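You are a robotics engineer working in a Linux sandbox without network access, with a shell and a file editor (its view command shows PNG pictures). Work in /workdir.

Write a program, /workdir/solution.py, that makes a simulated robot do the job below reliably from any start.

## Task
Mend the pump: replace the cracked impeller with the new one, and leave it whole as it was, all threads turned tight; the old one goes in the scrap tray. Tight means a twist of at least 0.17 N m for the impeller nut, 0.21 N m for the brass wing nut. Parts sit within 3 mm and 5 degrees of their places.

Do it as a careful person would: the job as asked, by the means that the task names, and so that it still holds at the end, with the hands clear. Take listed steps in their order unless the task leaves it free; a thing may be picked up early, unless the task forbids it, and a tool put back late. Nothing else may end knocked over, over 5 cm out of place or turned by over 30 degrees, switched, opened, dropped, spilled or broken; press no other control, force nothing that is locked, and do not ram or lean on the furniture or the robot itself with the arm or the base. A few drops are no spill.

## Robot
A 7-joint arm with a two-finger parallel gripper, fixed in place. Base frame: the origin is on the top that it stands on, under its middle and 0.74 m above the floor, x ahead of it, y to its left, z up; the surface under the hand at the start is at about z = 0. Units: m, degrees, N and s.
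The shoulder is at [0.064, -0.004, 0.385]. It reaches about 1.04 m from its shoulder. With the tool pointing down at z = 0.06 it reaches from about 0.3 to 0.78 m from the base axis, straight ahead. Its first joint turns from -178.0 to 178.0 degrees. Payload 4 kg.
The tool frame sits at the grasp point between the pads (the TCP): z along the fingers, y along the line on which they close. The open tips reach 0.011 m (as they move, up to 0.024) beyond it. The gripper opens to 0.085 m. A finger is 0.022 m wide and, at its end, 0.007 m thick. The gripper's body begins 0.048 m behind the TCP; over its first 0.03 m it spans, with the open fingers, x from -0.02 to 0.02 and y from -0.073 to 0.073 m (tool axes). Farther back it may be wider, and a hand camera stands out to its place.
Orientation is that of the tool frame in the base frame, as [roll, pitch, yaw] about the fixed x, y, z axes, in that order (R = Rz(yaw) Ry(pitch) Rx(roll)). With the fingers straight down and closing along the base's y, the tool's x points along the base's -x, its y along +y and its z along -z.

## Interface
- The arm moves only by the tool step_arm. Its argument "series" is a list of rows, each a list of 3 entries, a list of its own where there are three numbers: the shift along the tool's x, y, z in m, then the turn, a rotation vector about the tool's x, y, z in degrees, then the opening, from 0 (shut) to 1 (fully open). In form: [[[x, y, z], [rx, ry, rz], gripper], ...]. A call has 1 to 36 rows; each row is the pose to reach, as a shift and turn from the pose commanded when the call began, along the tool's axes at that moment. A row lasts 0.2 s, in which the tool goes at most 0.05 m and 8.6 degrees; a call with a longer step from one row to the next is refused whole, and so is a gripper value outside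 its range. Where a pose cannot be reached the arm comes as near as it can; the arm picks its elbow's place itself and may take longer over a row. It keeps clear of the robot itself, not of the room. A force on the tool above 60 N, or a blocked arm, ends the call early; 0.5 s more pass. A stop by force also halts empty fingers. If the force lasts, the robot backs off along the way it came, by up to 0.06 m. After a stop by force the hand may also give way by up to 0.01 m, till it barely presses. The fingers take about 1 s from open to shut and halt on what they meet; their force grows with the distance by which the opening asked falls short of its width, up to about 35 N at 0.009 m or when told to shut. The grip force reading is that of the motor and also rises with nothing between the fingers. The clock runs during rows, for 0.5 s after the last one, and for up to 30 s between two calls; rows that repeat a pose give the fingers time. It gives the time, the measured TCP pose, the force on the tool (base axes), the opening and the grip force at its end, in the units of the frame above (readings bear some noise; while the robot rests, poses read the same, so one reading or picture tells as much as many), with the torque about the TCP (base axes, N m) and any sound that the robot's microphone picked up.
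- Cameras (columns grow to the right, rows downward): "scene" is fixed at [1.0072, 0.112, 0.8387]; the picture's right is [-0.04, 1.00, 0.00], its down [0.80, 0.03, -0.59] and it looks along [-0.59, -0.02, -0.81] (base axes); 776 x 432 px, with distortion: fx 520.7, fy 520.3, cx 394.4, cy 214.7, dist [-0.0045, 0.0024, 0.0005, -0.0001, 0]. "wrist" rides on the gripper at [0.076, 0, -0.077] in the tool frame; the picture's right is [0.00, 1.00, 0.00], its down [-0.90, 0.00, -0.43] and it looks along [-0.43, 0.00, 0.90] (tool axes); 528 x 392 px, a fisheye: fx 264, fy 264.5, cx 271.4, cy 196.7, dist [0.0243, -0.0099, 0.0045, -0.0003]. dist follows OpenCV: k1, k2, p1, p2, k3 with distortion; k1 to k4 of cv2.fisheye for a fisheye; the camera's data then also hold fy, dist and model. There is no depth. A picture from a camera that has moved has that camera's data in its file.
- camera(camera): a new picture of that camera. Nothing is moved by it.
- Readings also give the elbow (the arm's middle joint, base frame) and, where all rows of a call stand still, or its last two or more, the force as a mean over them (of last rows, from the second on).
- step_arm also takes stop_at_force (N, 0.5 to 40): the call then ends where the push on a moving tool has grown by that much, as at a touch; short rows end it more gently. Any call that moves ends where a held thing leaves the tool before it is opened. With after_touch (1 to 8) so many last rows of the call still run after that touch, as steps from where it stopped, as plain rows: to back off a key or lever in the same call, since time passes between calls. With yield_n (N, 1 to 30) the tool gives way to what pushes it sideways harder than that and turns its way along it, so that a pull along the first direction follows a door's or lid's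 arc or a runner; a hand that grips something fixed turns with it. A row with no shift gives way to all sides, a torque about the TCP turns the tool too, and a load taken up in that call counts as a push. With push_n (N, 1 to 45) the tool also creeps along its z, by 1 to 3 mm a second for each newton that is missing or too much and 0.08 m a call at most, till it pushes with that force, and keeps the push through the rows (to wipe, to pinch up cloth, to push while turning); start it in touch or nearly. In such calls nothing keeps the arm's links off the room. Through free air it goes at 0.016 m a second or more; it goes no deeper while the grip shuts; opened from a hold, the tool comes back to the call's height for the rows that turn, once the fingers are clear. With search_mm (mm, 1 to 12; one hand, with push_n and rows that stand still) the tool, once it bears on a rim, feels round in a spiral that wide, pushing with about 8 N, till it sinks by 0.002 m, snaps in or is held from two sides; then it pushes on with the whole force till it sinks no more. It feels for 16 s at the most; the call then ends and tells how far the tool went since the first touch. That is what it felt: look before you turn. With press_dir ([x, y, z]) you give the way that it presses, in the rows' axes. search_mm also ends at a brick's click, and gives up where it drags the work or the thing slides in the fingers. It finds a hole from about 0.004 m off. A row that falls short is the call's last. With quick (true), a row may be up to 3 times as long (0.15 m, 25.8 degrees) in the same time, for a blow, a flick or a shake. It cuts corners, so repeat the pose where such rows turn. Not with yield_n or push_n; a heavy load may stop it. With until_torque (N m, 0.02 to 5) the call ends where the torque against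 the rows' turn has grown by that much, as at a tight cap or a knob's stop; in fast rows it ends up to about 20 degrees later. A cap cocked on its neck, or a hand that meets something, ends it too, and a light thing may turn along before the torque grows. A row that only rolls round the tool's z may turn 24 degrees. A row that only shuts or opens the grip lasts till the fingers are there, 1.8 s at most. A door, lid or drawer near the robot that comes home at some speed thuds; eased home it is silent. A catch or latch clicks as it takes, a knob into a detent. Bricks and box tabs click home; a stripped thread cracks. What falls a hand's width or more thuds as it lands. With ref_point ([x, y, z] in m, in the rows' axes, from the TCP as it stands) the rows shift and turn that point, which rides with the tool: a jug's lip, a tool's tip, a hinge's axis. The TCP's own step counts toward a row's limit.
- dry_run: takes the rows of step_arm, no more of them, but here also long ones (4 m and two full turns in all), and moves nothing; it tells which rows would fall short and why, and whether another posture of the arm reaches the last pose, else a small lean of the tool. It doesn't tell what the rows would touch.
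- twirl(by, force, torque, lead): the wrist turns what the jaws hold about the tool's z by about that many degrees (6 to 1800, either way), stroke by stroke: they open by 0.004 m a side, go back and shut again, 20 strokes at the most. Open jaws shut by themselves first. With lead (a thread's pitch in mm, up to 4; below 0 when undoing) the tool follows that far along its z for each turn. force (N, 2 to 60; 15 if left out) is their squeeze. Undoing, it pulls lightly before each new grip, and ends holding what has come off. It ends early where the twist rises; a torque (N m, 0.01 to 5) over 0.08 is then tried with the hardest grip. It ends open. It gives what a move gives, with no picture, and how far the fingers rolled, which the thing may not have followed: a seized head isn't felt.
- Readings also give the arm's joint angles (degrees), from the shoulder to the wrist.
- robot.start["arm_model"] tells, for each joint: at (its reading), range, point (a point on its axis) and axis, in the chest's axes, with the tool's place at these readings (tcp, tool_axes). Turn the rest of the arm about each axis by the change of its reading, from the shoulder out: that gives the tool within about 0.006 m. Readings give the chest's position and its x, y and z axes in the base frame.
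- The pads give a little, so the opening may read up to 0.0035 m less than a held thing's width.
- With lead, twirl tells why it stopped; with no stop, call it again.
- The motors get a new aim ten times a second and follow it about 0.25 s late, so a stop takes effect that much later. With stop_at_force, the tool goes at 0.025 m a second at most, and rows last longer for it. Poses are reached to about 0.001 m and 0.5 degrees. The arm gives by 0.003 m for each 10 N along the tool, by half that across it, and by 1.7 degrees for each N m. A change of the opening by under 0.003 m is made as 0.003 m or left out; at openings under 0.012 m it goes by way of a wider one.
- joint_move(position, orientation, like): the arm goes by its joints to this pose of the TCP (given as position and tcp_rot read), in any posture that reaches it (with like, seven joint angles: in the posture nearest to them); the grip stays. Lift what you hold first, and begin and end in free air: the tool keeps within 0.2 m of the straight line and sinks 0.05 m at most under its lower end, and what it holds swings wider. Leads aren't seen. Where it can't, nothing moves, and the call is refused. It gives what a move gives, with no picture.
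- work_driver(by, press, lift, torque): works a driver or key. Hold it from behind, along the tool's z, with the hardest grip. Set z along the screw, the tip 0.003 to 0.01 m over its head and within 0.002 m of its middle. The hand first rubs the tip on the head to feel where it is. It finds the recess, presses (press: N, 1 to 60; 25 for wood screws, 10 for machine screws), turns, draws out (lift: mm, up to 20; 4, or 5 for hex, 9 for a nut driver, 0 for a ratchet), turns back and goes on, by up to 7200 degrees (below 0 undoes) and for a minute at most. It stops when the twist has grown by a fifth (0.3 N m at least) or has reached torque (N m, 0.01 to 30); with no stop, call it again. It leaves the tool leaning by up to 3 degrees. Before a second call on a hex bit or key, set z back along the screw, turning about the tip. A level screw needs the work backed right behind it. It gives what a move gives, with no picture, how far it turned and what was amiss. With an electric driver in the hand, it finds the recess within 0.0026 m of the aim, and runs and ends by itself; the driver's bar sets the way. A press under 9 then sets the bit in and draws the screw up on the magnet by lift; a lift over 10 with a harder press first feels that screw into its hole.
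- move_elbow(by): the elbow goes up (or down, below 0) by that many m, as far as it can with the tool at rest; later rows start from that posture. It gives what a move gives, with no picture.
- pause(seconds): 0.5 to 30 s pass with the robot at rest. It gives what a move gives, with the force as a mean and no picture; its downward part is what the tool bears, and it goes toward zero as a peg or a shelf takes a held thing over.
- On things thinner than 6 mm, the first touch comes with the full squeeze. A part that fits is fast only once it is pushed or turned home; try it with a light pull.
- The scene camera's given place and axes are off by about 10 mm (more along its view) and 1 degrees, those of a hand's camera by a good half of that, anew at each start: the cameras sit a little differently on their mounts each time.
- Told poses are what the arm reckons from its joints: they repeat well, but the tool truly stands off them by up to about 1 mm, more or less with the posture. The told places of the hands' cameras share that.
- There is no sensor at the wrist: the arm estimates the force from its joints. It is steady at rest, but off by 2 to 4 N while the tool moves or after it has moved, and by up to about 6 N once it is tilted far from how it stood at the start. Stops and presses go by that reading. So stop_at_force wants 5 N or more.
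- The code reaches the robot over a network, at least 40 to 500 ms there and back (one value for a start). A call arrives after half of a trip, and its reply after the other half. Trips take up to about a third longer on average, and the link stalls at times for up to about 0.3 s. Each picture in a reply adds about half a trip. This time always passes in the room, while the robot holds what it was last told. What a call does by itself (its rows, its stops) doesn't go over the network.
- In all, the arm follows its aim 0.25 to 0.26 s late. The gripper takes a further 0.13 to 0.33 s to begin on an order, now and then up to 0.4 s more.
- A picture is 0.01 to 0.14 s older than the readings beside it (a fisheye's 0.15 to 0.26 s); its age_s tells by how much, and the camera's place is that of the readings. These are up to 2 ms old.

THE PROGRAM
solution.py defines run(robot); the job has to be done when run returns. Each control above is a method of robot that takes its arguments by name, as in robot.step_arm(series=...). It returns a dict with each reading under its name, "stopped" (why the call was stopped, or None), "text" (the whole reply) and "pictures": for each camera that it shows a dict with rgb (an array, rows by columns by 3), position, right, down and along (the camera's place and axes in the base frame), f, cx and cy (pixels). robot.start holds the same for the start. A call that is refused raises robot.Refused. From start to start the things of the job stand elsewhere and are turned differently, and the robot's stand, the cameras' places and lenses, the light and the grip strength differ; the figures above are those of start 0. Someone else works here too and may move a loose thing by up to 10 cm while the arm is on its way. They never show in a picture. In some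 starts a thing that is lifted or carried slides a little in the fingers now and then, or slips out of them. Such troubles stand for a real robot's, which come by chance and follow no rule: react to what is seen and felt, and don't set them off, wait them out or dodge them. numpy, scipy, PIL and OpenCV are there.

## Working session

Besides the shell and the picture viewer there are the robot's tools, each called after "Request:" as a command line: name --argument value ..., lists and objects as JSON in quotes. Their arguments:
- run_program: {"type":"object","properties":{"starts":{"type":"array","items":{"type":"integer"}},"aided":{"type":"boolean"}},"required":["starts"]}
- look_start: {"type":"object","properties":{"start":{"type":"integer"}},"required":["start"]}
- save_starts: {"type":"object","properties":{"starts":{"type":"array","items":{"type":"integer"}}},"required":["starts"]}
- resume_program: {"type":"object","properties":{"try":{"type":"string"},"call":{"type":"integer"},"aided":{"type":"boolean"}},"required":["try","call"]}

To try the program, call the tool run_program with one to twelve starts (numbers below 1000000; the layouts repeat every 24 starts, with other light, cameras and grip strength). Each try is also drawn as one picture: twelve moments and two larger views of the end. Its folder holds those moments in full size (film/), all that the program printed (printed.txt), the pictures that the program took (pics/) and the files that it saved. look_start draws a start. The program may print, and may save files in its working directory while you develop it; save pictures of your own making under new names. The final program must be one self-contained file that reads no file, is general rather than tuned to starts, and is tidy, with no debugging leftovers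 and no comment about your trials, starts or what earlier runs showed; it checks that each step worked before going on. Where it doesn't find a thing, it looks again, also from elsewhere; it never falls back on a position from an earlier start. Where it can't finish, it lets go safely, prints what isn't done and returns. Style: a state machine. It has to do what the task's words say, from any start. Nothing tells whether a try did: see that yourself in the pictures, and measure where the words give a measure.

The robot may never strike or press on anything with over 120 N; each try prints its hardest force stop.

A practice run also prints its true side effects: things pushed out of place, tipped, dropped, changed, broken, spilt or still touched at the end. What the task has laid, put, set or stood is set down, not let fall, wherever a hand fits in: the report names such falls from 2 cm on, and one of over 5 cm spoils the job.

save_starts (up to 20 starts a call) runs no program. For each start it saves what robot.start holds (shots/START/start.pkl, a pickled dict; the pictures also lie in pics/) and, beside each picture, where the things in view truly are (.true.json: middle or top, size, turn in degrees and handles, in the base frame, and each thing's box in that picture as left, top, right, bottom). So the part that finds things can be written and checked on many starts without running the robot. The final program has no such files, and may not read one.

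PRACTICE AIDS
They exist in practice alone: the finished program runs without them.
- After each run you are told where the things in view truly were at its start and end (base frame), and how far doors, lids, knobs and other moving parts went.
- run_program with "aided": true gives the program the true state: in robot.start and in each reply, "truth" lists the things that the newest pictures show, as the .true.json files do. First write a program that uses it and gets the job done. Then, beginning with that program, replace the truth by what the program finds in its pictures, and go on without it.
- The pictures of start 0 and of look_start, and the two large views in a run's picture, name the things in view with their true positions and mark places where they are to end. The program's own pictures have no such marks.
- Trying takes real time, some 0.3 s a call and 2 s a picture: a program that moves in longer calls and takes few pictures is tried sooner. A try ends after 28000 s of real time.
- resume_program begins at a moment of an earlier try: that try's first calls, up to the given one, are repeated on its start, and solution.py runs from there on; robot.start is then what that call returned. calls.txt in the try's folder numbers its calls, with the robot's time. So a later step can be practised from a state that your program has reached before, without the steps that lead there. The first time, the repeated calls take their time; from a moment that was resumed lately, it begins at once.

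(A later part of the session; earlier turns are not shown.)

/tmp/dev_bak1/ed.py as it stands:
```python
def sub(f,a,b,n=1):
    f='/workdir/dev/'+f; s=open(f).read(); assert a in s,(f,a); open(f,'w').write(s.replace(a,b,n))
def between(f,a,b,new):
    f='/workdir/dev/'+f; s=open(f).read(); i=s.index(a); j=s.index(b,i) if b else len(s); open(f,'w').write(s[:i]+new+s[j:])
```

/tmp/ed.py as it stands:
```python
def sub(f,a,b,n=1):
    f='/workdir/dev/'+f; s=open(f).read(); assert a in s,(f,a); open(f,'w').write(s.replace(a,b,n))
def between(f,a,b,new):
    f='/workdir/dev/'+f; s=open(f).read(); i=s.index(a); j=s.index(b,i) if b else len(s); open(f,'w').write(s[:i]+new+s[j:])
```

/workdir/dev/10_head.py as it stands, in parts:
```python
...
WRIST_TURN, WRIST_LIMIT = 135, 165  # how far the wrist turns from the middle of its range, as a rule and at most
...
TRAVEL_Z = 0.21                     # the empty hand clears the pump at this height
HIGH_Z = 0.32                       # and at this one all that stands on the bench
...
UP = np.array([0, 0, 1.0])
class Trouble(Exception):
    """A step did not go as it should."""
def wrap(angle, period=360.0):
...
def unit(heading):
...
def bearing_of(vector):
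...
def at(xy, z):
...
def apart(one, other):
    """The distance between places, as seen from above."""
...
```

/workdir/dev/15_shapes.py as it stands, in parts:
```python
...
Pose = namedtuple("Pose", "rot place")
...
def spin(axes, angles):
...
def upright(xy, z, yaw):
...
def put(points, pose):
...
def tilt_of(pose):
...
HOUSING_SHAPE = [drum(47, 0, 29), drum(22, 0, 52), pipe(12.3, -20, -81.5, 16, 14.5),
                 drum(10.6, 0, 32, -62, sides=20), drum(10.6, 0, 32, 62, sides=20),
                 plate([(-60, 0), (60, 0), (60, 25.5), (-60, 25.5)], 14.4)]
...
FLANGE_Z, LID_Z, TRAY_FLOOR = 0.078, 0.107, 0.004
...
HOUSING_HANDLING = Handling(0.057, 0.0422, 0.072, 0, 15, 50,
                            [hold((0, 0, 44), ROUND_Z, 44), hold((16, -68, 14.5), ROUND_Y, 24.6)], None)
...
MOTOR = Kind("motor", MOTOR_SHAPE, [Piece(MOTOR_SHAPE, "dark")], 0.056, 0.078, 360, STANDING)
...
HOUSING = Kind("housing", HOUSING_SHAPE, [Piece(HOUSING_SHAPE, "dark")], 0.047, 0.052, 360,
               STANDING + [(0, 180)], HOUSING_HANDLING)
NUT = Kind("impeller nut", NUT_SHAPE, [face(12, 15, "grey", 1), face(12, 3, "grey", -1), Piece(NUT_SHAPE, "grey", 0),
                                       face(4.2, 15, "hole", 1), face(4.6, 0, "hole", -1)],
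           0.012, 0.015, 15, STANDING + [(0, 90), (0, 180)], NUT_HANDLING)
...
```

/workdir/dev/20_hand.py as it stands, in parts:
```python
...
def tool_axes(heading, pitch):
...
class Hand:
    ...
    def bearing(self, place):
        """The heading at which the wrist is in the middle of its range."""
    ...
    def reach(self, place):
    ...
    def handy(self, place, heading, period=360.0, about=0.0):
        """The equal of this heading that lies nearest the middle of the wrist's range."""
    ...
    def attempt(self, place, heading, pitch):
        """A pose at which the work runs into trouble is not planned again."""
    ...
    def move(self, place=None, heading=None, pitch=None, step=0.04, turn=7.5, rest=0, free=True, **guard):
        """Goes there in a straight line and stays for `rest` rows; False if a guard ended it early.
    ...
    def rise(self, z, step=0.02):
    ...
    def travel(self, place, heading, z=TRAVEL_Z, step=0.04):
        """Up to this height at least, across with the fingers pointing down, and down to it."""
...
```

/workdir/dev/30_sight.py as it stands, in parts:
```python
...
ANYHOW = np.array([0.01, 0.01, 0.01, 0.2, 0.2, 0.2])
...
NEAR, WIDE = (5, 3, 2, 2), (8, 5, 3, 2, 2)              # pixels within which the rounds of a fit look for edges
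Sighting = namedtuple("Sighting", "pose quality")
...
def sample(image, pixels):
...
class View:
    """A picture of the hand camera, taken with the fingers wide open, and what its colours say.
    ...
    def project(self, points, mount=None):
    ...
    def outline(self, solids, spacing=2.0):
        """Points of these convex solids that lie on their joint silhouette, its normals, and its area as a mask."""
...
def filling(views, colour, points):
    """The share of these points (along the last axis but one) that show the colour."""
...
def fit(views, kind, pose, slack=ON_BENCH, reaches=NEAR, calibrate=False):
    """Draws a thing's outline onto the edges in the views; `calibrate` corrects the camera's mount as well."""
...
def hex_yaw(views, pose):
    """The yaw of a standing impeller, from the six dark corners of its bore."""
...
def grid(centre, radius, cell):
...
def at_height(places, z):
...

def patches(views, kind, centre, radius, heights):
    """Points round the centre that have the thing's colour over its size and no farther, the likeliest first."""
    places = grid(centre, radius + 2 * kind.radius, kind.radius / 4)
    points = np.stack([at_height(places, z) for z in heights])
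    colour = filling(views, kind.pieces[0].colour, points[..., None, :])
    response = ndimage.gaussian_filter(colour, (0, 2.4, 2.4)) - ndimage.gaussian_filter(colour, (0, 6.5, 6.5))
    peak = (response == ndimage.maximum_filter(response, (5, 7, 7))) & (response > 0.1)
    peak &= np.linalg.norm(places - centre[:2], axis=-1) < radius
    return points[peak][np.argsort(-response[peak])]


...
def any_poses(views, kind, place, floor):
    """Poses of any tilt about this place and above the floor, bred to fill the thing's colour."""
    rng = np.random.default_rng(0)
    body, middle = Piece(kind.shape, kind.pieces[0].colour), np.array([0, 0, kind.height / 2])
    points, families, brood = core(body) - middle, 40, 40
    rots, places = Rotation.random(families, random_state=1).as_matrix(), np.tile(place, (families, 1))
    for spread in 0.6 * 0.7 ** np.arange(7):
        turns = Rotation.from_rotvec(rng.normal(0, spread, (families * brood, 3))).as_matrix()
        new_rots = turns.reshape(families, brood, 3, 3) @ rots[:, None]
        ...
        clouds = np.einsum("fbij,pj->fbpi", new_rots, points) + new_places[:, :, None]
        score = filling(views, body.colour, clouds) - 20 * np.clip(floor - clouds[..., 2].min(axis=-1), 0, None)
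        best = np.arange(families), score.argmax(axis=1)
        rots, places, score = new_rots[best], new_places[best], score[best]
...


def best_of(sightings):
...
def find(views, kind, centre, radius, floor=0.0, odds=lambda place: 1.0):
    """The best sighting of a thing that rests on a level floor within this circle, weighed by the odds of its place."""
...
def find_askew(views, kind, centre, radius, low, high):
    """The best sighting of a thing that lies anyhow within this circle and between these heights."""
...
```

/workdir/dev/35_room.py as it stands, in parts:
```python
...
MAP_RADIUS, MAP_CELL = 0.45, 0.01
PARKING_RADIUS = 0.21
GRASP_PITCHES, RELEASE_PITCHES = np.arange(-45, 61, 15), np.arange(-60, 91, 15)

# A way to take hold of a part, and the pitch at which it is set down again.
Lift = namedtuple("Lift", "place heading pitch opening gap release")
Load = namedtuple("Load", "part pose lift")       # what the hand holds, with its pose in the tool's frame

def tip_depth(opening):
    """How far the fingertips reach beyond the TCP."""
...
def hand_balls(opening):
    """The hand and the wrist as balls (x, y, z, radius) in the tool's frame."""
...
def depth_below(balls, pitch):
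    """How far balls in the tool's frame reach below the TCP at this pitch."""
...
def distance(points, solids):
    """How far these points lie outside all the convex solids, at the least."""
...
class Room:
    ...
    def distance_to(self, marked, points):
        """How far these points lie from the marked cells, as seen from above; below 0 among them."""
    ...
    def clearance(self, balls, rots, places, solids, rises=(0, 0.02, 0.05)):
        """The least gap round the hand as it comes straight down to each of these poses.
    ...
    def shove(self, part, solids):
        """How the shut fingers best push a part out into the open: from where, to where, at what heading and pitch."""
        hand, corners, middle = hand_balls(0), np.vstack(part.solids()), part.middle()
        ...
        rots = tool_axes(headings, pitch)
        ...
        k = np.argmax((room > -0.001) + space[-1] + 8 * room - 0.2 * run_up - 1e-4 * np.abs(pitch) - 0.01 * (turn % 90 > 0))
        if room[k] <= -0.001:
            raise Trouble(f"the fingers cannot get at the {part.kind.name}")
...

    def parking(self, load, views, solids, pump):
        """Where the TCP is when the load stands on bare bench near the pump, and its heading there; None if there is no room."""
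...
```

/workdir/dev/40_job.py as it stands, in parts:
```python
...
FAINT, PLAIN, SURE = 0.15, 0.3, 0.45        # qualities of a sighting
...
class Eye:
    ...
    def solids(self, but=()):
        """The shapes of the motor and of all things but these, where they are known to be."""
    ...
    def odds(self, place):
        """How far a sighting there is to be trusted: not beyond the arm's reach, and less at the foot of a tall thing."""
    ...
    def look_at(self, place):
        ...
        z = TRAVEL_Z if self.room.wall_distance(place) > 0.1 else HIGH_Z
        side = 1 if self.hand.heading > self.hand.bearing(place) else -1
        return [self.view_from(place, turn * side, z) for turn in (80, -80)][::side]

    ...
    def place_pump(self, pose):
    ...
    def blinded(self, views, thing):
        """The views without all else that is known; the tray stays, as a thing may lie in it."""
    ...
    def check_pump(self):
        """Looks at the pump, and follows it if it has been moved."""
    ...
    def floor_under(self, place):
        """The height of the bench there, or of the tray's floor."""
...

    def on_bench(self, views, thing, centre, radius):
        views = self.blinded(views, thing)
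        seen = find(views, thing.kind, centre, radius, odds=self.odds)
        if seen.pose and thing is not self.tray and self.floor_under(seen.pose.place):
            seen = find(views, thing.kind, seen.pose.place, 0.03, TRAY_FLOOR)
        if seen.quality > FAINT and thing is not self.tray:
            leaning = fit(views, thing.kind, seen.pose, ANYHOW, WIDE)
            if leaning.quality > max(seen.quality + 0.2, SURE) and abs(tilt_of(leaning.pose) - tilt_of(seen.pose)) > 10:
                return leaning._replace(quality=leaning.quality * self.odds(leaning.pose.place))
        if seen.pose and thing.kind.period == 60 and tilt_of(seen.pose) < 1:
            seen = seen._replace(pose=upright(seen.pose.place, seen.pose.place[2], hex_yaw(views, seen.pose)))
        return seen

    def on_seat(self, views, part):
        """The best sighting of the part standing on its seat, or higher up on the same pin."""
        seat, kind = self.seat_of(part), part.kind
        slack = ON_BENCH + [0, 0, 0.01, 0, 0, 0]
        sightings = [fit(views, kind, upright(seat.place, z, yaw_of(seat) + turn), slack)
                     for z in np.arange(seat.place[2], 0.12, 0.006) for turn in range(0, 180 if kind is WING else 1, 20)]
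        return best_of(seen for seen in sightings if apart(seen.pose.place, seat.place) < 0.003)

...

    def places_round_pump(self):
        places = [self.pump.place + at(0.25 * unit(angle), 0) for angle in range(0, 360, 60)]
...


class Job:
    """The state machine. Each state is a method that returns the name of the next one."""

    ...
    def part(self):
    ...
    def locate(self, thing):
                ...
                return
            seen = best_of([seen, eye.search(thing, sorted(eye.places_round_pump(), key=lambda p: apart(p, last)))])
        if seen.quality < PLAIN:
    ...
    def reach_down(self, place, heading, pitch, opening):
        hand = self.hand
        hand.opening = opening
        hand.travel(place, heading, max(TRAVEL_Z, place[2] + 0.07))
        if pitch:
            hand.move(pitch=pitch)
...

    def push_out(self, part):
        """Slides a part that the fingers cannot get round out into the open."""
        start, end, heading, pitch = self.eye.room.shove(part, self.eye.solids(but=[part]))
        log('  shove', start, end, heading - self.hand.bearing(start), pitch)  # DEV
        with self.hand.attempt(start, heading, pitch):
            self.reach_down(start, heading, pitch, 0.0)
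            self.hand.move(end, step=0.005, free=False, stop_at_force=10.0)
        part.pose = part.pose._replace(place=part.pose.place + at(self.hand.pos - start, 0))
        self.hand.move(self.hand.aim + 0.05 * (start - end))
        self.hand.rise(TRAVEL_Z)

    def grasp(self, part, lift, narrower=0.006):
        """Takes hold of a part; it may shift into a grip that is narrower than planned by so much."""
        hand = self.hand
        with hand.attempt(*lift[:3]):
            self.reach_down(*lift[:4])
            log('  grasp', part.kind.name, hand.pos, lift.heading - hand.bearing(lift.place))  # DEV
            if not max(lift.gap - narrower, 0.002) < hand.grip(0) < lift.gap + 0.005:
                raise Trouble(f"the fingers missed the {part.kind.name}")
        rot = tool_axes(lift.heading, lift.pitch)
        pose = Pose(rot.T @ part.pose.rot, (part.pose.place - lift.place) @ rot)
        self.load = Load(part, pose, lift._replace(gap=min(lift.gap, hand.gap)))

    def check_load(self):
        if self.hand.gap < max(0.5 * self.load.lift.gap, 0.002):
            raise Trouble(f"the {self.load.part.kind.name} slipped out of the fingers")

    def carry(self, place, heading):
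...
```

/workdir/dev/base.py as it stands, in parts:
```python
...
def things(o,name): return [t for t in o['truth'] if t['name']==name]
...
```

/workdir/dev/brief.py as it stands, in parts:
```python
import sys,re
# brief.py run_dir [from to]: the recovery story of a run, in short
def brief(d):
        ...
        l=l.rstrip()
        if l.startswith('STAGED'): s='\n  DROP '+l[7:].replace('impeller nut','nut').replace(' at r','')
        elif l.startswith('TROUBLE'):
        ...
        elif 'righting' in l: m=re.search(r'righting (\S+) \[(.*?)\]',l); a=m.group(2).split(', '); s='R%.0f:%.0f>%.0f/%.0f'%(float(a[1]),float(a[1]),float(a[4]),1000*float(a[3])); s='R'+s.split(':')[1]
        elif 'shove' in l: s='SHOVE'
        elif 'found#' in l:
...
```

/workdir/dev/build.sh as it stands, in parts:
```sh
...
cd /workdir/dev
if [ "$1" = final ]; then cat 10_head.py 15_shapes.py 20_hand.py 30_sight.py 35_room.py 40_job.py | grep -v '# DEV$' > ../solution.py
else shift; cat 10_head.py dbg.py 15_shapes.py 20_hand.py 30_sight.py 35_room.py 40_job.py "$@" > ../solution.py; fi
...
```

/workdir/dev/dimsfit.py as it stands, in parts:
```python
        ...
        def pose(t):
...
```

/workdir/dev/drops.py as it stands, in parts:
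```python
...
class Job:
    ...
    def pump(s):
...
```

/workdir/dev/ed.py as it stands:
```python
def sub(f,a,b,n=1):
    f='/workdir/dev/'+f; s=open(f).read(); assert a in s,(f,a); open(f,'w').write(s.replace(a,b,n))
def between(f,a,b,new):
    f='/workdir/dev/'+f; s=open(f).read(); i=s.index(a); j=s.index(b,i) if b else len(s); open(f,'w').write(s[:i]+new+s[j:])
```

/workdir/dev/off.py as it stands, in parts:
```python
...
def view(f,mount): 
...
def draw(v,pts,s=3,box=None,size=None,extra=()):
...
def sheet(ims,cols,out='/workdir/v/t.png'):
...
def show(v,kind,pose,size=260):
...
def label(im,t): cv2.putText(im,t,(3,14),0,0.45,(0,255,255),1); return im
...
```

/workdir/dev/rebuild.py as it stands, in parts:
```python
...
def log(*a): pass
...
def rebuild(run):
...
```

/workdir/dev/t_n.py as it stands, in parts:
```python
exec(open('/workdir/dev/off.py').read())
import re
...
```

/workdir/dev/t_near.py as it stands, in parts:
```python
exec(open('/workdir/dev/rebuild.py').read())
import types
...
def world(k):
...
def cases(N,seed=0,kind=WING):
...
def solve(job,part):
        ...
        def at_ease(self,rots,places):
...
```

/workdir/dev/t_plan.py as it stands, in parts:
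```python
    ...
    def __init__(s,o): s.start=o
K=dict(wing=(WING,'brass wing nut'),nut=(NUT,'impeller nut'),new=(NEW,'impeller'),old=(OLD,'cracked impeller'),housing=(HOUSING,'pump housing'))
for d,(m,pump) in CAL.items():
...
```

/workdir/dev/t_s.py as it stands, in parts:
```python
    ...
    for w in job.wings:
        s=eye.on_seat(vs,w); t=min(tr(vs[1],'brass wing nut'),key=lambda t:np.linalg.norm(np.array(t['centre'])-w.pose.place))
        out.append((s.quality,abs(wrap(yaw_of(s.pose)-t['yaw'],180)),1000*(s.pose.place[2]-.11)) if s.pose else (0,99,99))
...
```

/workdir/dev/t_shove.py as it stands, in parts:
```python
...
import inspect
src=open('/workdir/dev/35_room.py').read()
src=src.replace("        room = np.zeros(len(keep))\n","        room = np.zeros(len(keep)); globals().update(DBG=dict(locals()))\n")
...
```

View /workdir/v/t.png

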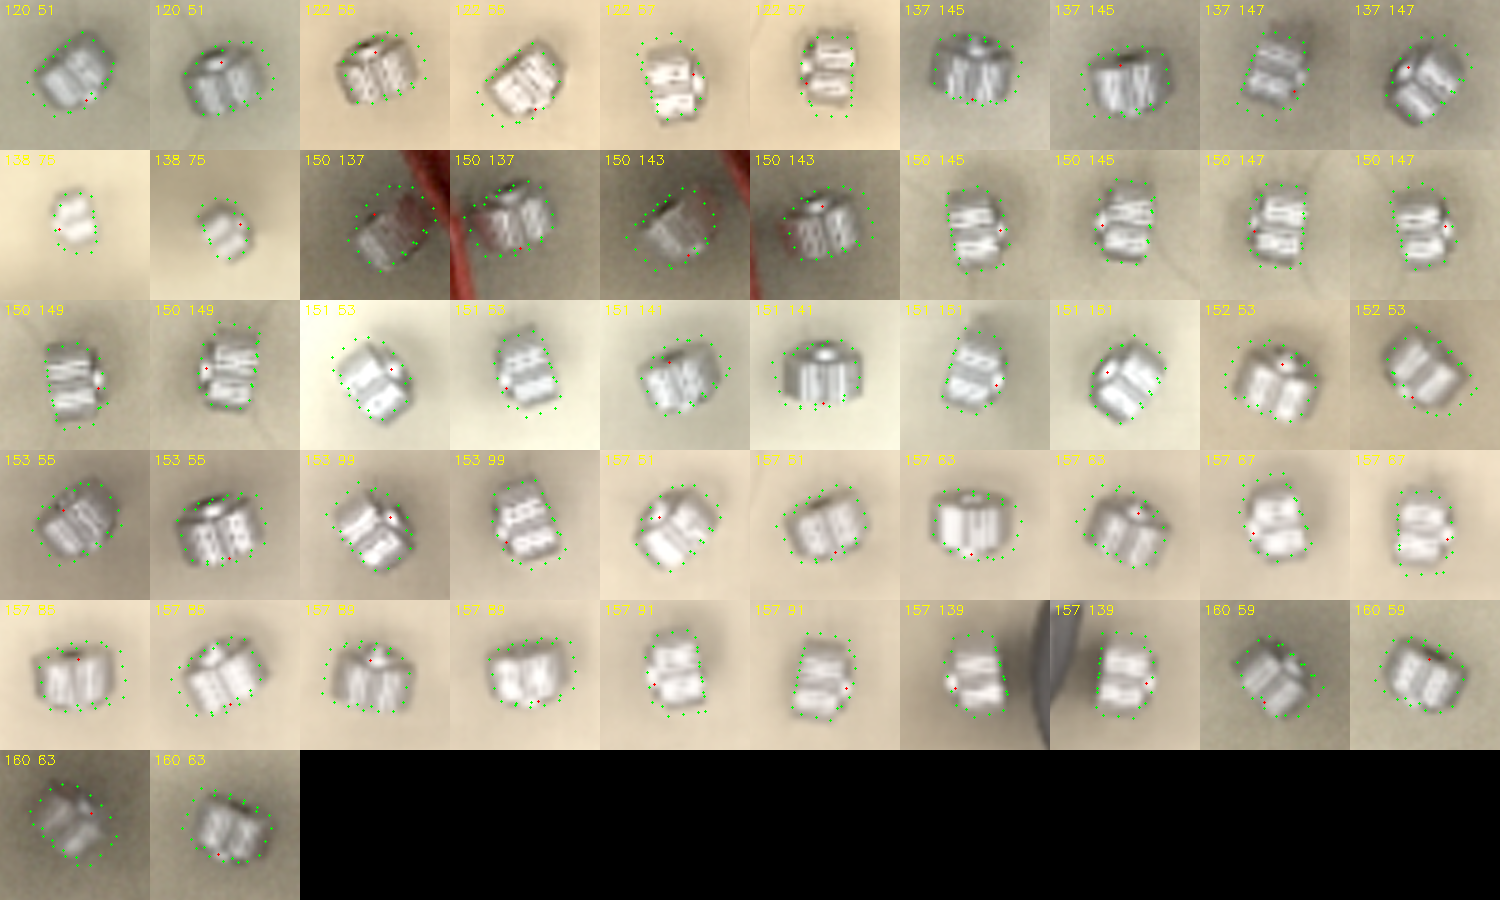

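```bash
cd /workdir/dev && cat > /tmp/t.py <<'EOF'
__name__='x'
exec(open('/workdir/dev/t_n.py').read())
def lying_nut(views,pose):
    middle=put(NUT.height/2*UP,pose)
    def lightness(spots): return np.array([sample(view.logs[...,1],view.project(spots)) for view in views])
    for _ in range(3):
        spots=at_height(grid(middle,0.015,0.0005),middle[2]+ZC)
        weight=filling(views,'grey',spots[...,None,:])*(apart(spots,middle)<0.015)+1e-9
        middle=at(np.average(spots,axis=(0,1),weights=weight),middle[2])
    spots=at_height(grid(middle,0.005,0.0005),middle[2]+0.011)
    along_x,along_y=np.gradient(lightness(spots),axis=(1,2))
    axis=np.angle(((along_x+1j*along_y)**2).sum(),deg=True)/2+90
    def collar(heading):
        line=middle+0.0075*UP+np.outer(np.linspace(0.005,0.009,9),at(unit(heading),0))
        flank=0.0055*at(unit(heading+90),0)
        return (2*lightness(line)-lightness(line+flank)-lightness(line-flank)).max(axis=1).sum()
    c=[collar(axis),collar(axis+180)]
    axis=min((axis,axis+180),key=collar)
    rot=spin('z',axis+90)@spin('x',90)
    return Pose(rot,middle-rot[:,2]*NUT.height/2),abs(c[0]-c[1])
for ZC in (0.006,0.009):
  E=[]; ims=[]
  for d,k,c,t,a,b,mount in C:
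    if t['tilt']!=90: continue
    vs=[View(p,mount) for p in (a,b)]; s=find(vs,NUT,c,.02)
    p,marg=lying_nut(vs,s.pose); mm=put([0,0,.0075],p)
    E.append((wrap(bearing_of(p.rot[:,2])-t['yaw']-90,180),np.linalg.norm((mm-t['centre'])[:2])*1000,marg))
    for v in vs: ims.append(label(draw(v,v.outline([put(x,p) for x in NUT.shape],4)[0],box=(v.project(c),20),size=150,extra=[v.project(put([0,0,.0015],p)+.0075*UP)]),'%s %d'%(d,k)))
  E=np.array(E); np.set_printoptions(linewidth=200,suppress=True); print(E.T.round(1)); sheet(ims,10)
EOF
OMP_NUM_THREADS=1 python3 /tmp/t.py
```

```text
[[  7.9   5.    9.8  -6.7  -2.3  -3.8  -3.3  -3.8   4.3  11.2   1.    1.   -7.    4.7  -5.  -10.1   4.6   9.7 -16.2   0.9  11.9   2.9   5.2   3.9  10.5  -6.1]
 [  0.4   1.7   2.2   2.    1.8   1.3   1.6   1.4   0.3   0.3   0.7   0.6   1.6   0.9   0.6   1.6   0.4   1.1   0.8   0.2   0.8   1.1   0.8   0.3   1.1   2. ]
 [  1.9   1.9   1.    2.    1.9   0.8   0.7   1.    1.9   1.2   2.2   1.8   1.7   2.    2.1   1.6   2.1   0.9   0.5   1.6   1.1   1.8   1.4   2.    1.8   1.5]]
[[  7.3   5.   12.4  -7.4  -2.7  -3.6  -3.7  -4.5   5.2  14.4   1.4   1.4 -12.6   4.6  -4.7  -9.2   5.9  10.  -16.9   1.4  12.5   1.6   4.9   5.1   8.1  -6.8]
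 [  0.3   1.7   2.    1.8   1.6   1.2   1.3   1.3   0.5   0.1   0.6   0.7   1.8   1.1   0.6   1.6   0.3   1.    0.7   0.1   0.7   1.1   0.6   0.5   1.    1.9]
 [  1.9   1.9   0.7   2.    2.    0.8   0.7   1.    1.8   0.8   2.2   1.8   1.2   2.    2.1   1.7   2.    0.8   0.5   1.6   1.    1.8   1.4   2.    1.9   1.4]]
```

View /workdir/v/t.png

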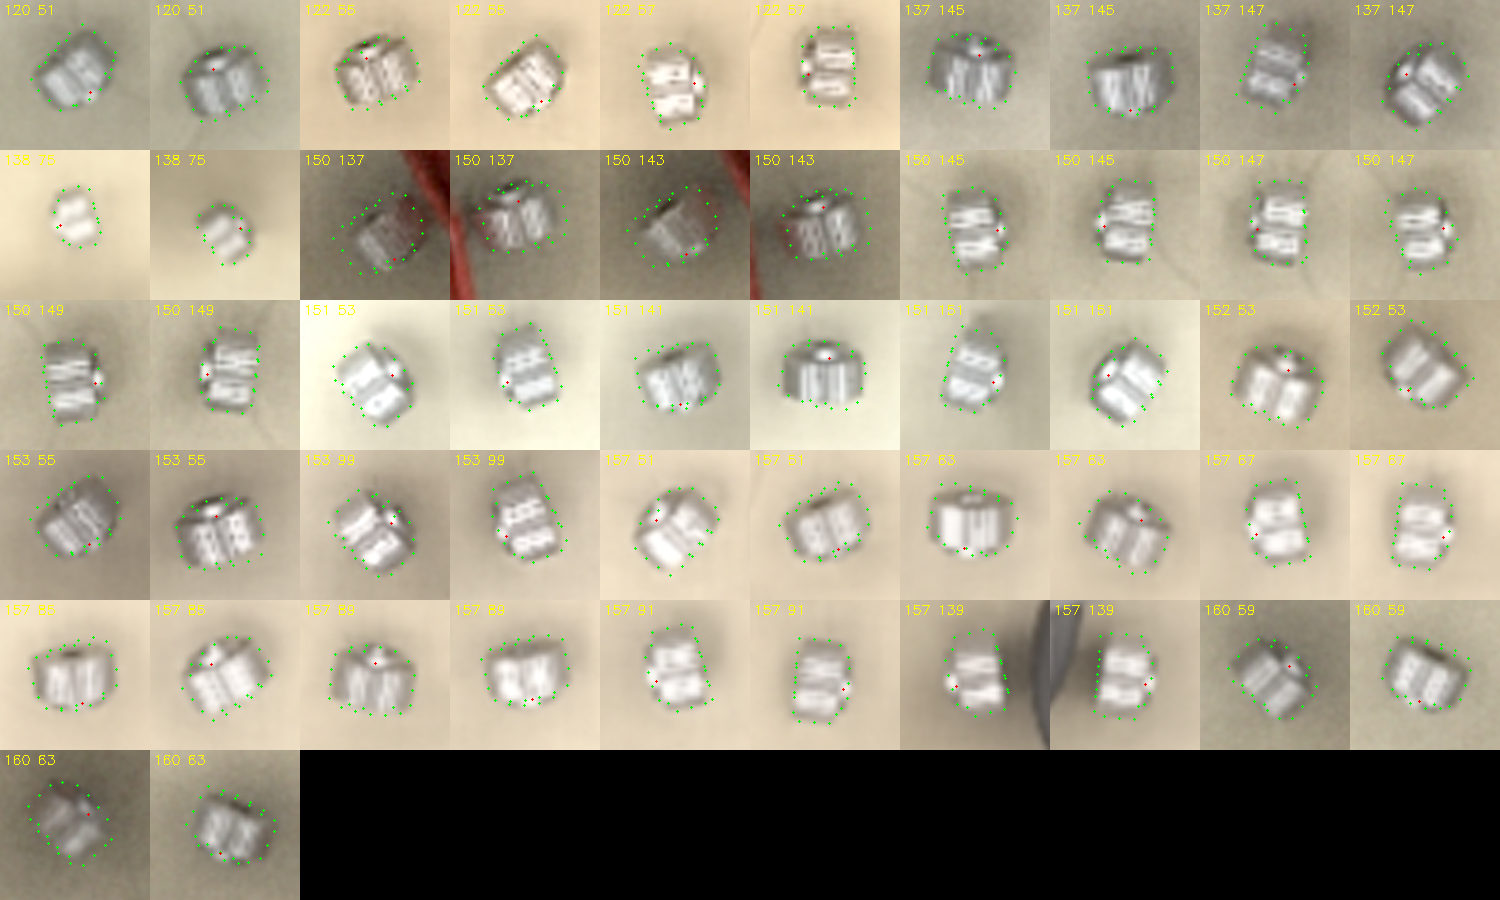

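```bash
cd /workdir/dev && cat > /tmp/e.py <<'EOF'
exec(open('/workdir/dev/ed.py').read())
sub('30_sight.py','''def patches(''','''def lying_nut(views, seen):
    """A better sighting of the impeller nut on its side: the knurls run along its axis and the collar shows light."""
    def lightness(spots):
        return np.array([sample(view.logs[..., 1], view.project(spots)) for view in views])

    def collar(heading):
        line = middle + 0.0075 * UP + np.outer(np.linspace(0.005, 0.009, 9), at(unit(heading), 0))
        flank = at(0.0055 * unit(heading + 90), 0)
        return (2 * lightness(line) - lightness(line + flank) - lightness(line - flank)).max(axis=1).sum()

    middle = put(NUT.height / 2 * UP, seen.pose)
    for _ in range(3):
        spots = at_height(grid(middle, 0.015, 0.0005), middle[2] + 0.007)
        weights = filling(views, "grey", spots[..., None, :]) * (apart(spots, middle) < 0.015) + 1e-9
        middle = at(np.average(spots, axis=(0, 1), weights=weights), middle[2])
    along_x, along_y = np.gradient(lightness(at_height(grid(middle, 0.005, 0.0005), middle[2] + 0.011)), axis=(1, 2))
    across = np.angle(((along_x + 1j * along_y) ** 2).sum(), deg=True) / 2
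    top, foot = sorted((across - 90, across + 90), key=collar)
    rot = spin("xz", [90, top + 90])
    return Sighting(Pose(rot, middle - rot[:, 2] * NUT.height / 2),
                    seen.quality * (0.8 + 0.4 * min(collar(foot) - collar(top), 1.5)))


def patches(''')

between('40_job.py','''    def on_bench(self''','''    def on_seat(self''','''    def on_bench(self, views, thing, centre, radius):
        """The best sighting of a thing that lies on the bench or in the tray, or leans on something."""
        views, kind = self.blinded(views, thing), thing.kind
        seen = find(views, kind, centre, radius, odds=self.odds)
        if seen.pose is None or thing is self.tray:
            return seen
        if self.floor_under(seen.pose.place):
            seen = best_of([seen._replace(quality=0), find(views, kind, seen.pose.place, 0.03, TRAY_FLOOR)])
        if kind is NUT and 80 < tilt_of(seen.pose) < 100:
            return lying_nut(views, seen)
        leaning = fit(views, kind, seen.pose, ANYHOW, WIDE)
        if seen.quality < SURE and distance(seen.pose.place, self.solids(but=[thing])) < 2 * kind.radius + 0.01:
            leaning = best_of([leaning, find_askew(views, kind, seen.pose.place, kind.radius, 0, 0.08)])
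        if leaning.quality > max(seen.quality + 0.2, SURE) and abs(tilt_of(leaning.pose) - tilt_of(seen.pose)) > 10:
            return leaning._replace(quality=leaning.quality * self.odds(leaning.pose.place))
        if kind.period == 60 and tilt_of(seen.pose) < 1:
            return seen._replace(pose=upright(seen.pose.place, seen.pose.place[2], hex_yaw(views, seen.pose)))
        return seen

''')
between('40_job.py','''    def places_round_pump''','''class Job''','''    def places_round_pump(self, last):
        """Places from which all the bench round the pump can be seen, those near the last known place first."""
        cells = self.room.cells[::2, ::2].reshape(-1, 3)
        cells = cells[(np.abs(self.hand.reach(cells) - 0.49) < 0.27) & (apart(cells, self.pump.place) < 0.36)
                      & (self.room.distance_to(self.room.walls, cells) > 0.02)]
        place = self.pump.place
        while (apart(cells, place) > 0.19).any():
            cells = cells[apart(cells, place) > 0.19]
            place = cells[np.argmin(apart(cells, last))]
            yield place

    def rise_over_walls(self, place):
        """Lifts the hand high if its way to this place passes a tall thing."""
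        if self.room.distance_to(self.room.walls, np.linspace(self.hand.pos, place, 20)).min() < 0.1:
            self.hand.rise(HIGH_Z)


''')
sub('40_job.py','sorted(eye.places_round_pump(), key=lambda p: apart(p, last))','eye.places_round_pump(last)')
sub('40_job.py','''        side = 1 if self.hand.heading''','''        self.rise_over_walls(place)
        side = 1 if self.hand.heading''')
sub('40_job.py','''        hand.opening = opening
        hand.travel(''','''        hand.opening = opening
        self.eye.rise_over_walls(place)
        hand.travel(''')

between('40_job.py','''    def push_out(self''','''    def grasp(self''','''    def push_out(self, part):
        """Slides a part that the fingers cannot get round into the open, or else the pump a little away from it."""
        eye = self.eye
        push = eye.room.shove(part, eye.solids(but=[part]))
        if push:
            part.pose = part.pose._replace(place=part.pose.place + self.push(push, 10.0))
            return
        others = [solid for thing in eye.things if not thing.fitted and thing is not part for solid in thing.solids()]
        push = apart(part.middle(), eye.pump.place) < 0.12 and eye.room.pump_shove(eye.pump, part, eye.solids(), others)
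        if not push:
            raise Trouble(f"the fingers cannot get at the {part.kind.name}")
        self.push(push, 40.0)
        eye.check_pump()

    def push(self, push, force):
        """Pushes along the bench with the shut fingers; gives the way that they went."""
        hand, (start, end, heading, pitch) = self.hand, push
        log('  shove', force, start, end, heading - self.hand.bearing(start), pitch)  # DEV
        with hand.attempt(start, heading, pitch):
            self.reach_down(start, heading, pitch, 0.0)
            hand.move(end, step=0.005, free=False, stop_at_force=force)
        way = at(hand.pos - start, 0)
        hand.move(hand.aim + 0.05 * (start - end) - 0.002 * way / np.linalg.norm(end - start))
        hand.rise(TRAVEL_Z)
        return way

''')
sub('40_job.py',"hand.move(hand.aim + 0.05 * (start - end) - 0.002 * way / np.linalg.norm(end - start))","hand.move(hand.pos - 0.15 * way)")
sub('35_room.py','''Load = namedtuple(''','''Push = namedtuple("Push", "start end heading pitch")
Load = namedtuple(''')
sub('35_room.py','''"""How the shut fingers best push a part out into the open: from where, to where, at what heading and pitch."""''','''"""How the shut fingers best push a part out into the open; None if they cannot."""''')
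between('35_room.py','''        if room[k] <= -0.001:''','''    def parking''','''        return Push(starts[k], ends[k], headings[k], pitch[k]) if room[k] > -0.001 else None

    def pump_shove(self, pump, part, solids, others):
        """How the shut fingers best push the pump's foot away from a part and clear of others; None if they cannot."""
        hand, away = hand_balls(0), bearing_of(pump.place - part.middle())
        swerve, pitch, length = np.array(list(itertools.product(range(-90, 91, 10), (30, 45, 60), (0.02, 0.04)))).T
        ways, headings = at_height(unit(away + swerve).T, 0), self.hand.handy(pump.place, away + swerve)
        rots, goals = tool_axes(headings, pitch), pump.place + ways * length[:, None]
        ahead = tip_depth(0) * np.sin(np.radians(pitch)) + 0.011 * np.cos(np.radians(pitch))
        touches = pump.place - ways * (MOTOR.radius + ahead)[:, None]
        touches[:, 2] = 0.002 + depth_below(hand, pitch)
        starts, ends = touches - 0.015 * ways, touches + ways * length[:, None]
        room = np.min([self.clearance(hand, rots, starts, solids), self.clearance(hand, rots, ends, others),
                       self.clearance(hand[hand[:, 2] < 0], rots, touches, solids, [0]),
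                       np.minimum(distance(goals, others), self.distance_to(self.walls, goals)) - 0.075], axis=0)
        keep = (room > 0.002) & self.hand.at_ease(rots, starts) & self.hand.at_ease(rots, ends)
        keep &= np.abs(headings - self.hand.bearing(pump.place)) <= WRIST_LIMIT
        keep &= apart(goals, self.centre) < max(PUMP_LEEWAY, apart(pump.place, self.centre))
        k = np.argmax(keep + apart(goals, part.middle()) + np.minimum(room, 0.01))
        return Push(starts[k], ends[k], headings[k], pitch[k]) if keep[k] else None

''')
sub('35_room.py','''PARKING_RADIUS = 0.21
''','''PARKING_RADIUS = 0.21
PUMP_LEEWAY = 0.043                 # how far the pump may be slid from where it stood
''')
sub('brief.py',"elif 'shove' in l: s='SHOVE'","elif 'shove' in l: s='PUMPSHOVE' if 'shove 40' in l else 'SHOVE'")
EOF
python3 /tmp/e.py; cat > /tmp/t.py <<'EOF'
exec(open('/workdir/dev/rebuild.py').read())
ims=[]
for run,n,k,c in (('027_start158',34,2,None),('027_start150',29,2,None),('027_start150',31,2,None),('027_start150',33,2,None),('027_start150',47,2,None),('027_start154',17,0,None),('027_start154',13,0,None),('027_start157',45,3,None),('026_start138',51,2,None)):
    job=rebuild(run); eye=job.eye; th=eye.things[k]
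    vs=job.views(n-1,n); name={2:'pump housing',0:'brass wing nut',3:'impeller nut'}[k]
    tru=[t for t in vs[1].truth+vs[0].truth if t['name']==name]
    if not tru: print(run,n,'none'); continue
    tru=min(tru,key=lambda t:t['centre'][2])
    if k>=2:
        for t in eye.things[:3]: t.pose=None
    th.pose=None; t0=time.time()
    s=eye.on_bench(vs,th,(vs[0].place+vs[1].place)/2,0.22)
    print(run,n,'q %.2f'%s.quality,s.pose and 't%.0f'%tilt_of(s.pose),s.pose and put([0,-.017*(k==2),th.kind.height/2],s.pose).round(3),'true',tru['centre'],tru['tilt'],'%.1fs'%(time.time()-t0))
    if s.pose:
        for v in vs: ims.append(show(v,th.kind,s.pose,200))
sheet(ims,8)
EOF
OMP_NUM_THREADS=1 python3 /tmp/t.py
```

```text
027_start158 34 q 0.17 t180 [0.302 0.451 0.026] true [0.323, 0.415, 0.065] 84 2.3s
027_start150 29 q 0.05 t0 [0.588 0.125 0.026] true [0.551, 0.142, 0.104] 0 1.7s
027_start150 31 q 0.00 None None true [0.716, 0.016, 0.025] 144 0.0s
027_start150 33 q 0.20 t180 [ 0.71  -0.004  0.026] true [0.716, 0.016, 0.025] 144 2.2s
027_start150 47 q 0.29 t180 [0.712 0.009 0.026] true [0.716, 0.016, 0.025] 144 1.5s
027_start154 17 q 0.76 t122 [ 0.437 -0.037  0.007] true [0.436, -0.036, 0.011] 70 1.6s
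027_start154 13 q 0.79 t122 [ 0.436 -0.037  0.007] true [0.436, -0.036, 0.011] 70 1.1s
027_start157 45 q 0.21 t90 [0.662 0.098 0.012] true [0.514, 0.123, 0.089] 163 1.0s
026_start138 51 q 0.66 t158 [0.703 0.252 0.031] true [0.703, 0.251, 0.033] 159 2.7s
```

```bash
cd /workdir/dev && cat > /tmp/t.py <<'EOF'
exec(open('/workdir/dev/rebuild.py').read())
ims=[]
for run,n in (('027_start158',34),('027_start158',36),('027_start150',49),('027_start150',47),('027_start150',101),('026_start137',49),('026_start138',51)):
    job=rebuild(run); eye=job.eye; th=eye.things[2]
    vs=job.views(n-1,n); 
    tru=[t for t in vs[1].truth+vs[0].truth if t['name']=='pump housing']
    if not tru: continue
    tru=tru[0]
    for t in eye.things[:3]: t.pose=None
    vb=eye.blinded(vs,th); c=np.array(tru['centre'])
    P=patches(vb,HOUSING,c,.1,np.arange(.026,.09,.017)); print(P[:4].round(3).tolist())
    s=find_askew(vb,HOUSING,c,0.07,0,0.09)
    s2=best_of(fit(vb,HOUSING,p,ANYHOW,WIDE) for p in any_poses(vb,HOUSING,c,0))
    for x in (s,s2):
        print(run,n,'q %.2f'%x.quality,x.pose and 't%.0f'%tilt_of(x.pose),x.pose and put([0,-.017,.026],x.pose).round(3),x.pose and Rotation.from_matrix(x.pose.rot).as_euler('zxz',degrees=True).round(),'true',tru['centre'],tru['tilt'],np.round([v.place[:2] for v in vs],2).tolist())
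    s=best_of([s,s2])
    for v in vs: ims.append(show(v,th.kind,s.pose,200))
sheet(ims,8)
EOF
OMP_NUM_THREADS=1 python3 /tmp/t.py
```

```text
[[0.282, 0.421, 0.043]]
027_start158 34 q 0.30 t125 [0.307 0.451 0.047] [133. 125.  97.] true [0.323, 0.415, 0.065] 84 [[0.42, 0.37], [0.4, 0.47]]
027_start158 34 q 0.38 t83 [0.308 0.415 0.092] [-130.   83.   13.] true [0.323, 0.415, 0.065] 84 [[0.42, 0.37], [0.4, 0.47]]
[[0.294, 0.409, 0.06]]
027_start158 36 q 0.45 t94 [0.312 0.437 0.094] [ 167.   94. -169.] true [0.323, 0.415, 0.065] 84 [[0.26, 0.54], [0.42, 0.34]]
027_start158 36 q 0.54 t85 [0.316 0.416 0.096] [-167.   85.   11.] true [0.323, 0.415, 0.065] 84 [[0.26, 0.54], [0.42, 0.34]]
[[0.745, 0.057, 0.043]]
027_start150 49 q 0.39 t95 [0.736 0.013 0.084] [ 41.  95. -53.] true [0.716, 0.016, 0.025] 144 [[0.53, 0.23], [0.58, 0.09]]
027_start150 49 q 0.40 t126 [ 0.756 -0.006  0.052] [ 59. 126. -36.] true [0.716, 0.016, 0.025] 144 [[0.53, 0.23], [0.58, 0.09]]
[[0.722, 0.022, 0.026]]
027_start150 47 q 0.56 t144 [0.748 0.017 0.04 ] [-141.  144.  137.] true [0.716, 0.016, 0.025] 144 [[0.74, -0.06], [0.74, 0.09]]
027_start150 47 q 0.87 t144 [0.717 0.016 0.025] [ 39. 144. 137.] true [0.716, 0.016, 0.025] 144 [[0.74, -0.06], [0.74, 0.09]]
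[[0.733, 0.027, 0.043]]
027_start150 101 q 0.85 t159 [0.728 0.021 0.025] [-17. 159. 100.] true [0.727, 0.021, 0.026] 158 [[0.75, 0.08], [0.75, -0.07]]
027_start150 101 q 0.86 t159 [0.728 0.021 0.025] [-17. 159. 100.] true [0.727, 0.021, 0.026] 158 [[0.75, 0.08], [0.75, -0.07]]
[[0.583, -0.054, 0.026]]
026_start137 49 q 0.92 t159 [ 0.588 -0.048  0.025] [-16. 159. -74.] true [0.589, -0.048, 0.026] 158 [[0.6, 0.02], [0.58, -0.13]]
026_start137 49 q 0.92 t159 [ 0.588 -0.048  0.025] [-16. 159. -74.] true [0.589, -0.048, 0.026] 158 [[0.6, 0.02], [0.58, -0.13]]
[[0.697, 0.245, 0.043]]
026_start138 51 q 0.66 t158 [0.703 0.252 0.031] [ -99.  158. -165.] true [0.703, 0.251, 0.033] 159 [[0.67, 0.32], [0.73, 0.18]]
026_start138 51 q 0.66 t158 [0.703 0.252 0.031] [ -99.  158. -165.] true [0.703, 0.251, 0.033] 159 [[0.67, 0.32], [0.73, 0.18]]
```

View /workdir/v/t.png

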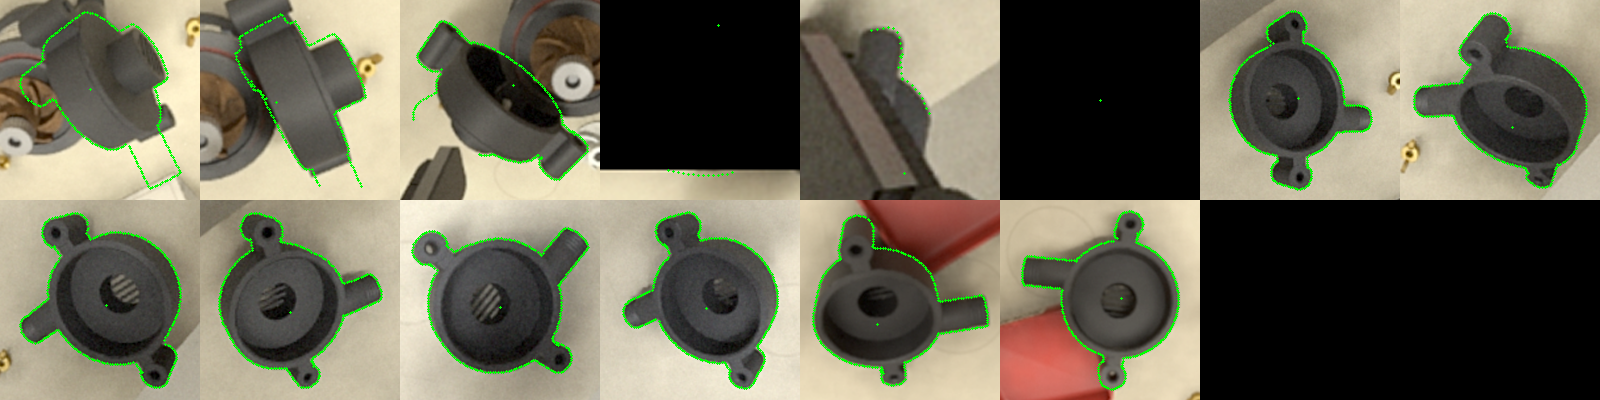

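```bash
cd /workdir/dev && python3 - <<'EOF'
exec(open('/workdir/dev/off.py').read())
from scipy.spatial import ConvexHull
P=np.vstack(HOUSING_SHAPE); H=ConvexHull(P); com=np.array([0.001,-0.005,0.021])
# settle by descent of the height of the centre of mass
rng=np.random.default_rng(0); import collections; out=collections.Counter()
for _ in range(400):
    u=rng.normal(size=3); u/=np.linalg.norm(u)
    h=lambda u:(com@u.T-(P@u.T).min(0))
    for s in np.repeat([.05,.02,.005],60):
        c=u+s*rng.normal(size=(12,3)); c/=np.linalg.norm(c,axis=1)[:,None]; c=np.vstack([u,c]); u=c[h(c).argmin()]
    out[(int(round(np.degrees(np.arctan2(u[0],u[1]))/8)*8) if abs(u[2])<.99 else 0,int(round(np.degrees(np.arccos(u[2]))/3)*3))]+=1
print(out.most_common(14))
EOF
```

```text
[((0, 180), 193), ((0, 0), 145), ((-144, 90), 28), ((144, 90), 12), ((48, 90), 8), ((152, 90), 7), ((-64, 90), 5), ((168, 90), 1), ((176, 90), 1)]
```

```bash
cd /workdir/dev && python3 - <<'EOF'
exec(open('/workdir/dev/ed.py').read())
sub('15_shapes.py','STANDING + [(0, 180)], HOUSING_HANDLING','STANDING + [(0, 180), (-17, 159), (39, 144)], HOUSING_HANDLING')
sub('30_sight.py','''    """Poses of any tilt about this place and above the floor, bred to fill the thing's colour."""''','''    """Poses of any tilt about this place, bred to fill the thing's colour; they stand on the bench or are over a floor."""''')
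sub('30_sight.py','''        score = filling(views, body.colour, clouds) - 20 * np.clip(floor - clouds[..., 2].min(axis=-1), 0, None)
''','''        lowest = clouds[..., 2].min(axis=-1) - floor
        score = filling(views, body.colour, clouds) - 20 * np.abs(np.minimum(lowest, 0) if floor else lowest - 0.003)
''')
EOF
grep -m12 -A12 "STAGED housing" ../runs/027_start158/log.txt | cut -c1-100; cat > /tmp/t.py <<'EOF'
exec(open('/workdir/dev/rebuild.py').read())
ims=[]
for run,n in [('027_start158',k) for k in (28,30,32,34,36,38,40,42,44,46)]+[('027_start150',47),('027_start150',101)]:
    job=rebuild(run); eye=job.eye; th=eye.things[2]
    vs=job.views(n-1,n); cen=(vs[0].place+vs[1].place)/2
    tru=[t for t in vs[1].truth+vs[0].truth if t['name']=='pump housing']
    if not tru or apart(cen,np.array(tru[0]['centre']))>.12: continue
    tru=tru[0]
    for t in eye.things[:3]: t.pose=None
    s=eye.on_bench(vs,th,cen,0.22); vb=eye.blinded(vs,th)
    s2=find_askew(vb,HOUSING,s.pose.place,0.1,0,0.09) if s.pose else s
    for x in (s,s2):
        print(run,n,'q %.2f'%x.quality,x.pose and 't%.0f'%tilt_of(x.pose),x.pose and put([0,-.017,.026],x.pose).round(3),x.pose and Rotation.from_matrix(x.pose.rot).as_euler('zxz',degrees=True).round(),'true',tru['centre'],tru['tilt'],cen.round(2))
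    s=best_of([s,s2])
    if s.pose:
      for v in vs: ims.append(show(v,th.kind,s.pose,200))
sheet(ims,8)
EOF
OMP_NUM_THREADS=1 python3 /tmp/t.py
```

```text
STAGED housing at r 0.0727
TROUBLE strip staged drop 8 535.3
== recover housing 535.3
  look housing [0.3538 0.4071] 0.1057 0.0
  pump 0.3649 [0.0929 0.0134] 0.0139
  on pump [0.05, 0.1, 0.12]
  look housing [0.323  0.4898] 0.1381 0.1208
  grasp housing [0.323  0.4903 0.135 ] -2.0597
  look housing [0.448  0.2733] 0.0 0.0
  look housing [0.198  0.2733] 0.0742 0.0
  look housing [0.573  0.4898] 0.0 0.0
  look housing [0.198  0.7063] 0.0 0.0
TROUBLE recover the housing is nowhere to be seen 623.0
027_start158 30 q 0.02 t0 [0.351 0.479 0.026] [-56.   0.   0.] true [0.34, 0.49, 0.104] 0 [0.35 0.53 0.29]
027_start158 30 q 0.33 t92 [0.337 0.495 0.077] [79. 92.  1.] true [0.34, 0.49, 0.104] 0 [0.35 0.53 0.29]
027_start158 32 q 0.11 t0 [0.332 0.431 0.026] [-161.    0.    0.] true [0.323, 0.415, 0.065] 84 [0.28 0.5  0.29]
027_start158 32 q 0.30 t17 [0.362 0.448 0.017] [163.  17.  -3.] true [0.323, 0.415, 0.065] 84 [0.28 0.5  0.29]
027_start158 34 q 0.17 t180 [0.302 0.451 0.026] [-13. 180.   0.] true [0.323, 0.415, 0.065] 84 [0.41 0.42 0.29]
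027_start158 34 q 0.31 t91 [0.315 0.439 0.07 ] [ 148.   91. -172.] true [0.323, 0.415, 0.065] 84 [0.41 0.42 0.29]
027_start158 36 q 0.08 t0 [0.359 0.413 0.026] [172.   0.   0.] true [0.323, 0.415, 0.065] 84 [0.34 0.44 0.29]
027_start158 36 q 0.38 t83 [0.305 0.413 0.075] [-68.  83.  16.] true [0.323, 0.415, 0.065] 84 [0.34 0.44 0.29]
027_start158 40 q 0.06 t180 [0.275 0.402 0.026] [-24. 180.   0.] true [0.323, 0.415, 0.065] 84 [0.33 0.44 0.29]
027_start158 40 q 0.32 t69 [0.319 0.435 0.061] [ 126.   69. -152.] true [0.323, 0.415, 0.065] 84 [0.33 0.44 0.29]
027_start158 46 q 0.13 t144 [0.289 0.437 0.026] [ 39. 144.  31.] true [0.323, 0.415, 0.065] 84 [0.41 0.42 0.29]
027_start158 46 q 0.30 t96 [0.298 0.436 0.088] [ 127.   96. -170.] true [0.323, 0.415, 0.065] 84 [0.41 0.42 0.29]
027_start150 47 q 0.85 t144 [0.718 0.016 0.026] [ 39. 144. 137.] true [0.716, 0.016, 0.025] 144 [0.74 0.01 0.29]
027_start150 47 q 0.87 t144 [0.717 0.016 0.025] [ 39. 144. 137.] true [0.716, 0.016, 0.025] 144 [0.74 0.01 0.29]
027_start150 101 q 0.85 t159 [0.728 0.021 0.026] [-17. 159. 100.] true [0.727, 0.021, 0.026] 158 [0.75 0.01 0.29]
027_start150 101 q 0.57 t21 [0.749 0.035 0.058] [-162.   21.  -81.] true [0.727, 0.021, 0.026] 158 [0.75 0.01 0.29]<sys>:0: UserWarning: Gimbal lock detected. Setting third angle to zero since it is not possible to uniquely determine all angles.
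```

```bash
cd /workdir/dev && python3 - <<'EOF'
exec(open('/workdir/dev/ed.py').read())
sub('40_job.py','seen.pose.place, kind.radius, 0, 0.08)','seen.pose.place, 2 * kind.radius, 0, 3 * kind.radius)')
sub('40_job.py','max(seen.quality + 0.2, SURE) and abs','max(seen.quality + 0.2, PLAIN) and abs')
sub('40_job.py','''            seen = best_of([seen._replace(quality=0), find(''','''            seen = best_of([seen._replace(quality=0.0), find(''')
EOF
cat > /tmp/t.py <<'EOF'
__name__='x'
exec(open('/workdir/dev/t_near.py').read())
out=[]
for n,job,part in cases(40):
    if n not in (3,4,6,9,17,19,21,22,23,26,27,28,30,38): continue
    eye=job.eye; pump=eye.pump
    others=[s for t in eye.things if not t.fitted and t is not part for s in t.solids()]
    p=eye.room.pump_shove(pump,part,eye.solids(),others)
    if not p: out.append('%d:none'%n); continue
    way=p.end-p.start; L=np.linalg.norm(way); way=way/L*(L-.015-.004)
    eye.place_pump(pump._replace(place=pump.place+way))
    out.append('%d: L%.0f sw%.0f rel%.0f p%.0f ->%d'%(n,L*1000-15,wrap(bearing_of(way)-bearing_of(pump.place-part.middle())),wrap(p.heading-job.hand.bearing(pump.place)),p.pitch,solve(job,part)))
print(' | '.join(out))
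job=world(0); print([p.round(2).tolist() for p in job.eye.places_round_pump(job.eye.pump.place)], job.eye.pump.place)
for k in range(1,12): job=world(k); print(len(list(job.eye.places_round_pump(job.eye.pump.place))),end=' ')
EOF
OMP_NUM_THREADS=1 python3 /tmp/t.py
```

```text
3:none | 4: L40 sw-70 rel111 p45 ->0 | 6: L40 sw-70 rel109 p60 ->1 | 9: L40 sw80 rel-111 p45 ->0 | 17: L40 sw70 rel-111 p45 ->0 | 19:none | 21: L40 sw-50 rel108 p45 ->0 | 22: L40 sw50 rel52 p45 ->1 | 23: L40 sw40 rel-119 p45 ->1 | 26: L40 sw-70 rel111 p45 ->0 | 27: L40 sw-60 rel114 p45 ->1 | 28: L40 sw40 rel77 p45 ->1 | 30: L40 sw50 rel55 p45 ->0 | 38: L40 sw70 rel55 p45 ->1
[[0.28, 0.14, 0.0], [0.46, -0.04, 0.0], [0.48, 0.34, 0.0], [0.66, 0.14, 0.0], [0.66, -0.06, 0.0], [0.68, 0.34, 0.0], [0.28, -0.12, 0.0], [0.16, 0.3, 0.0]] [0.4677 0.1537 0.    ]
7 7 7 7 7 8 8 7 7 7 7 
```

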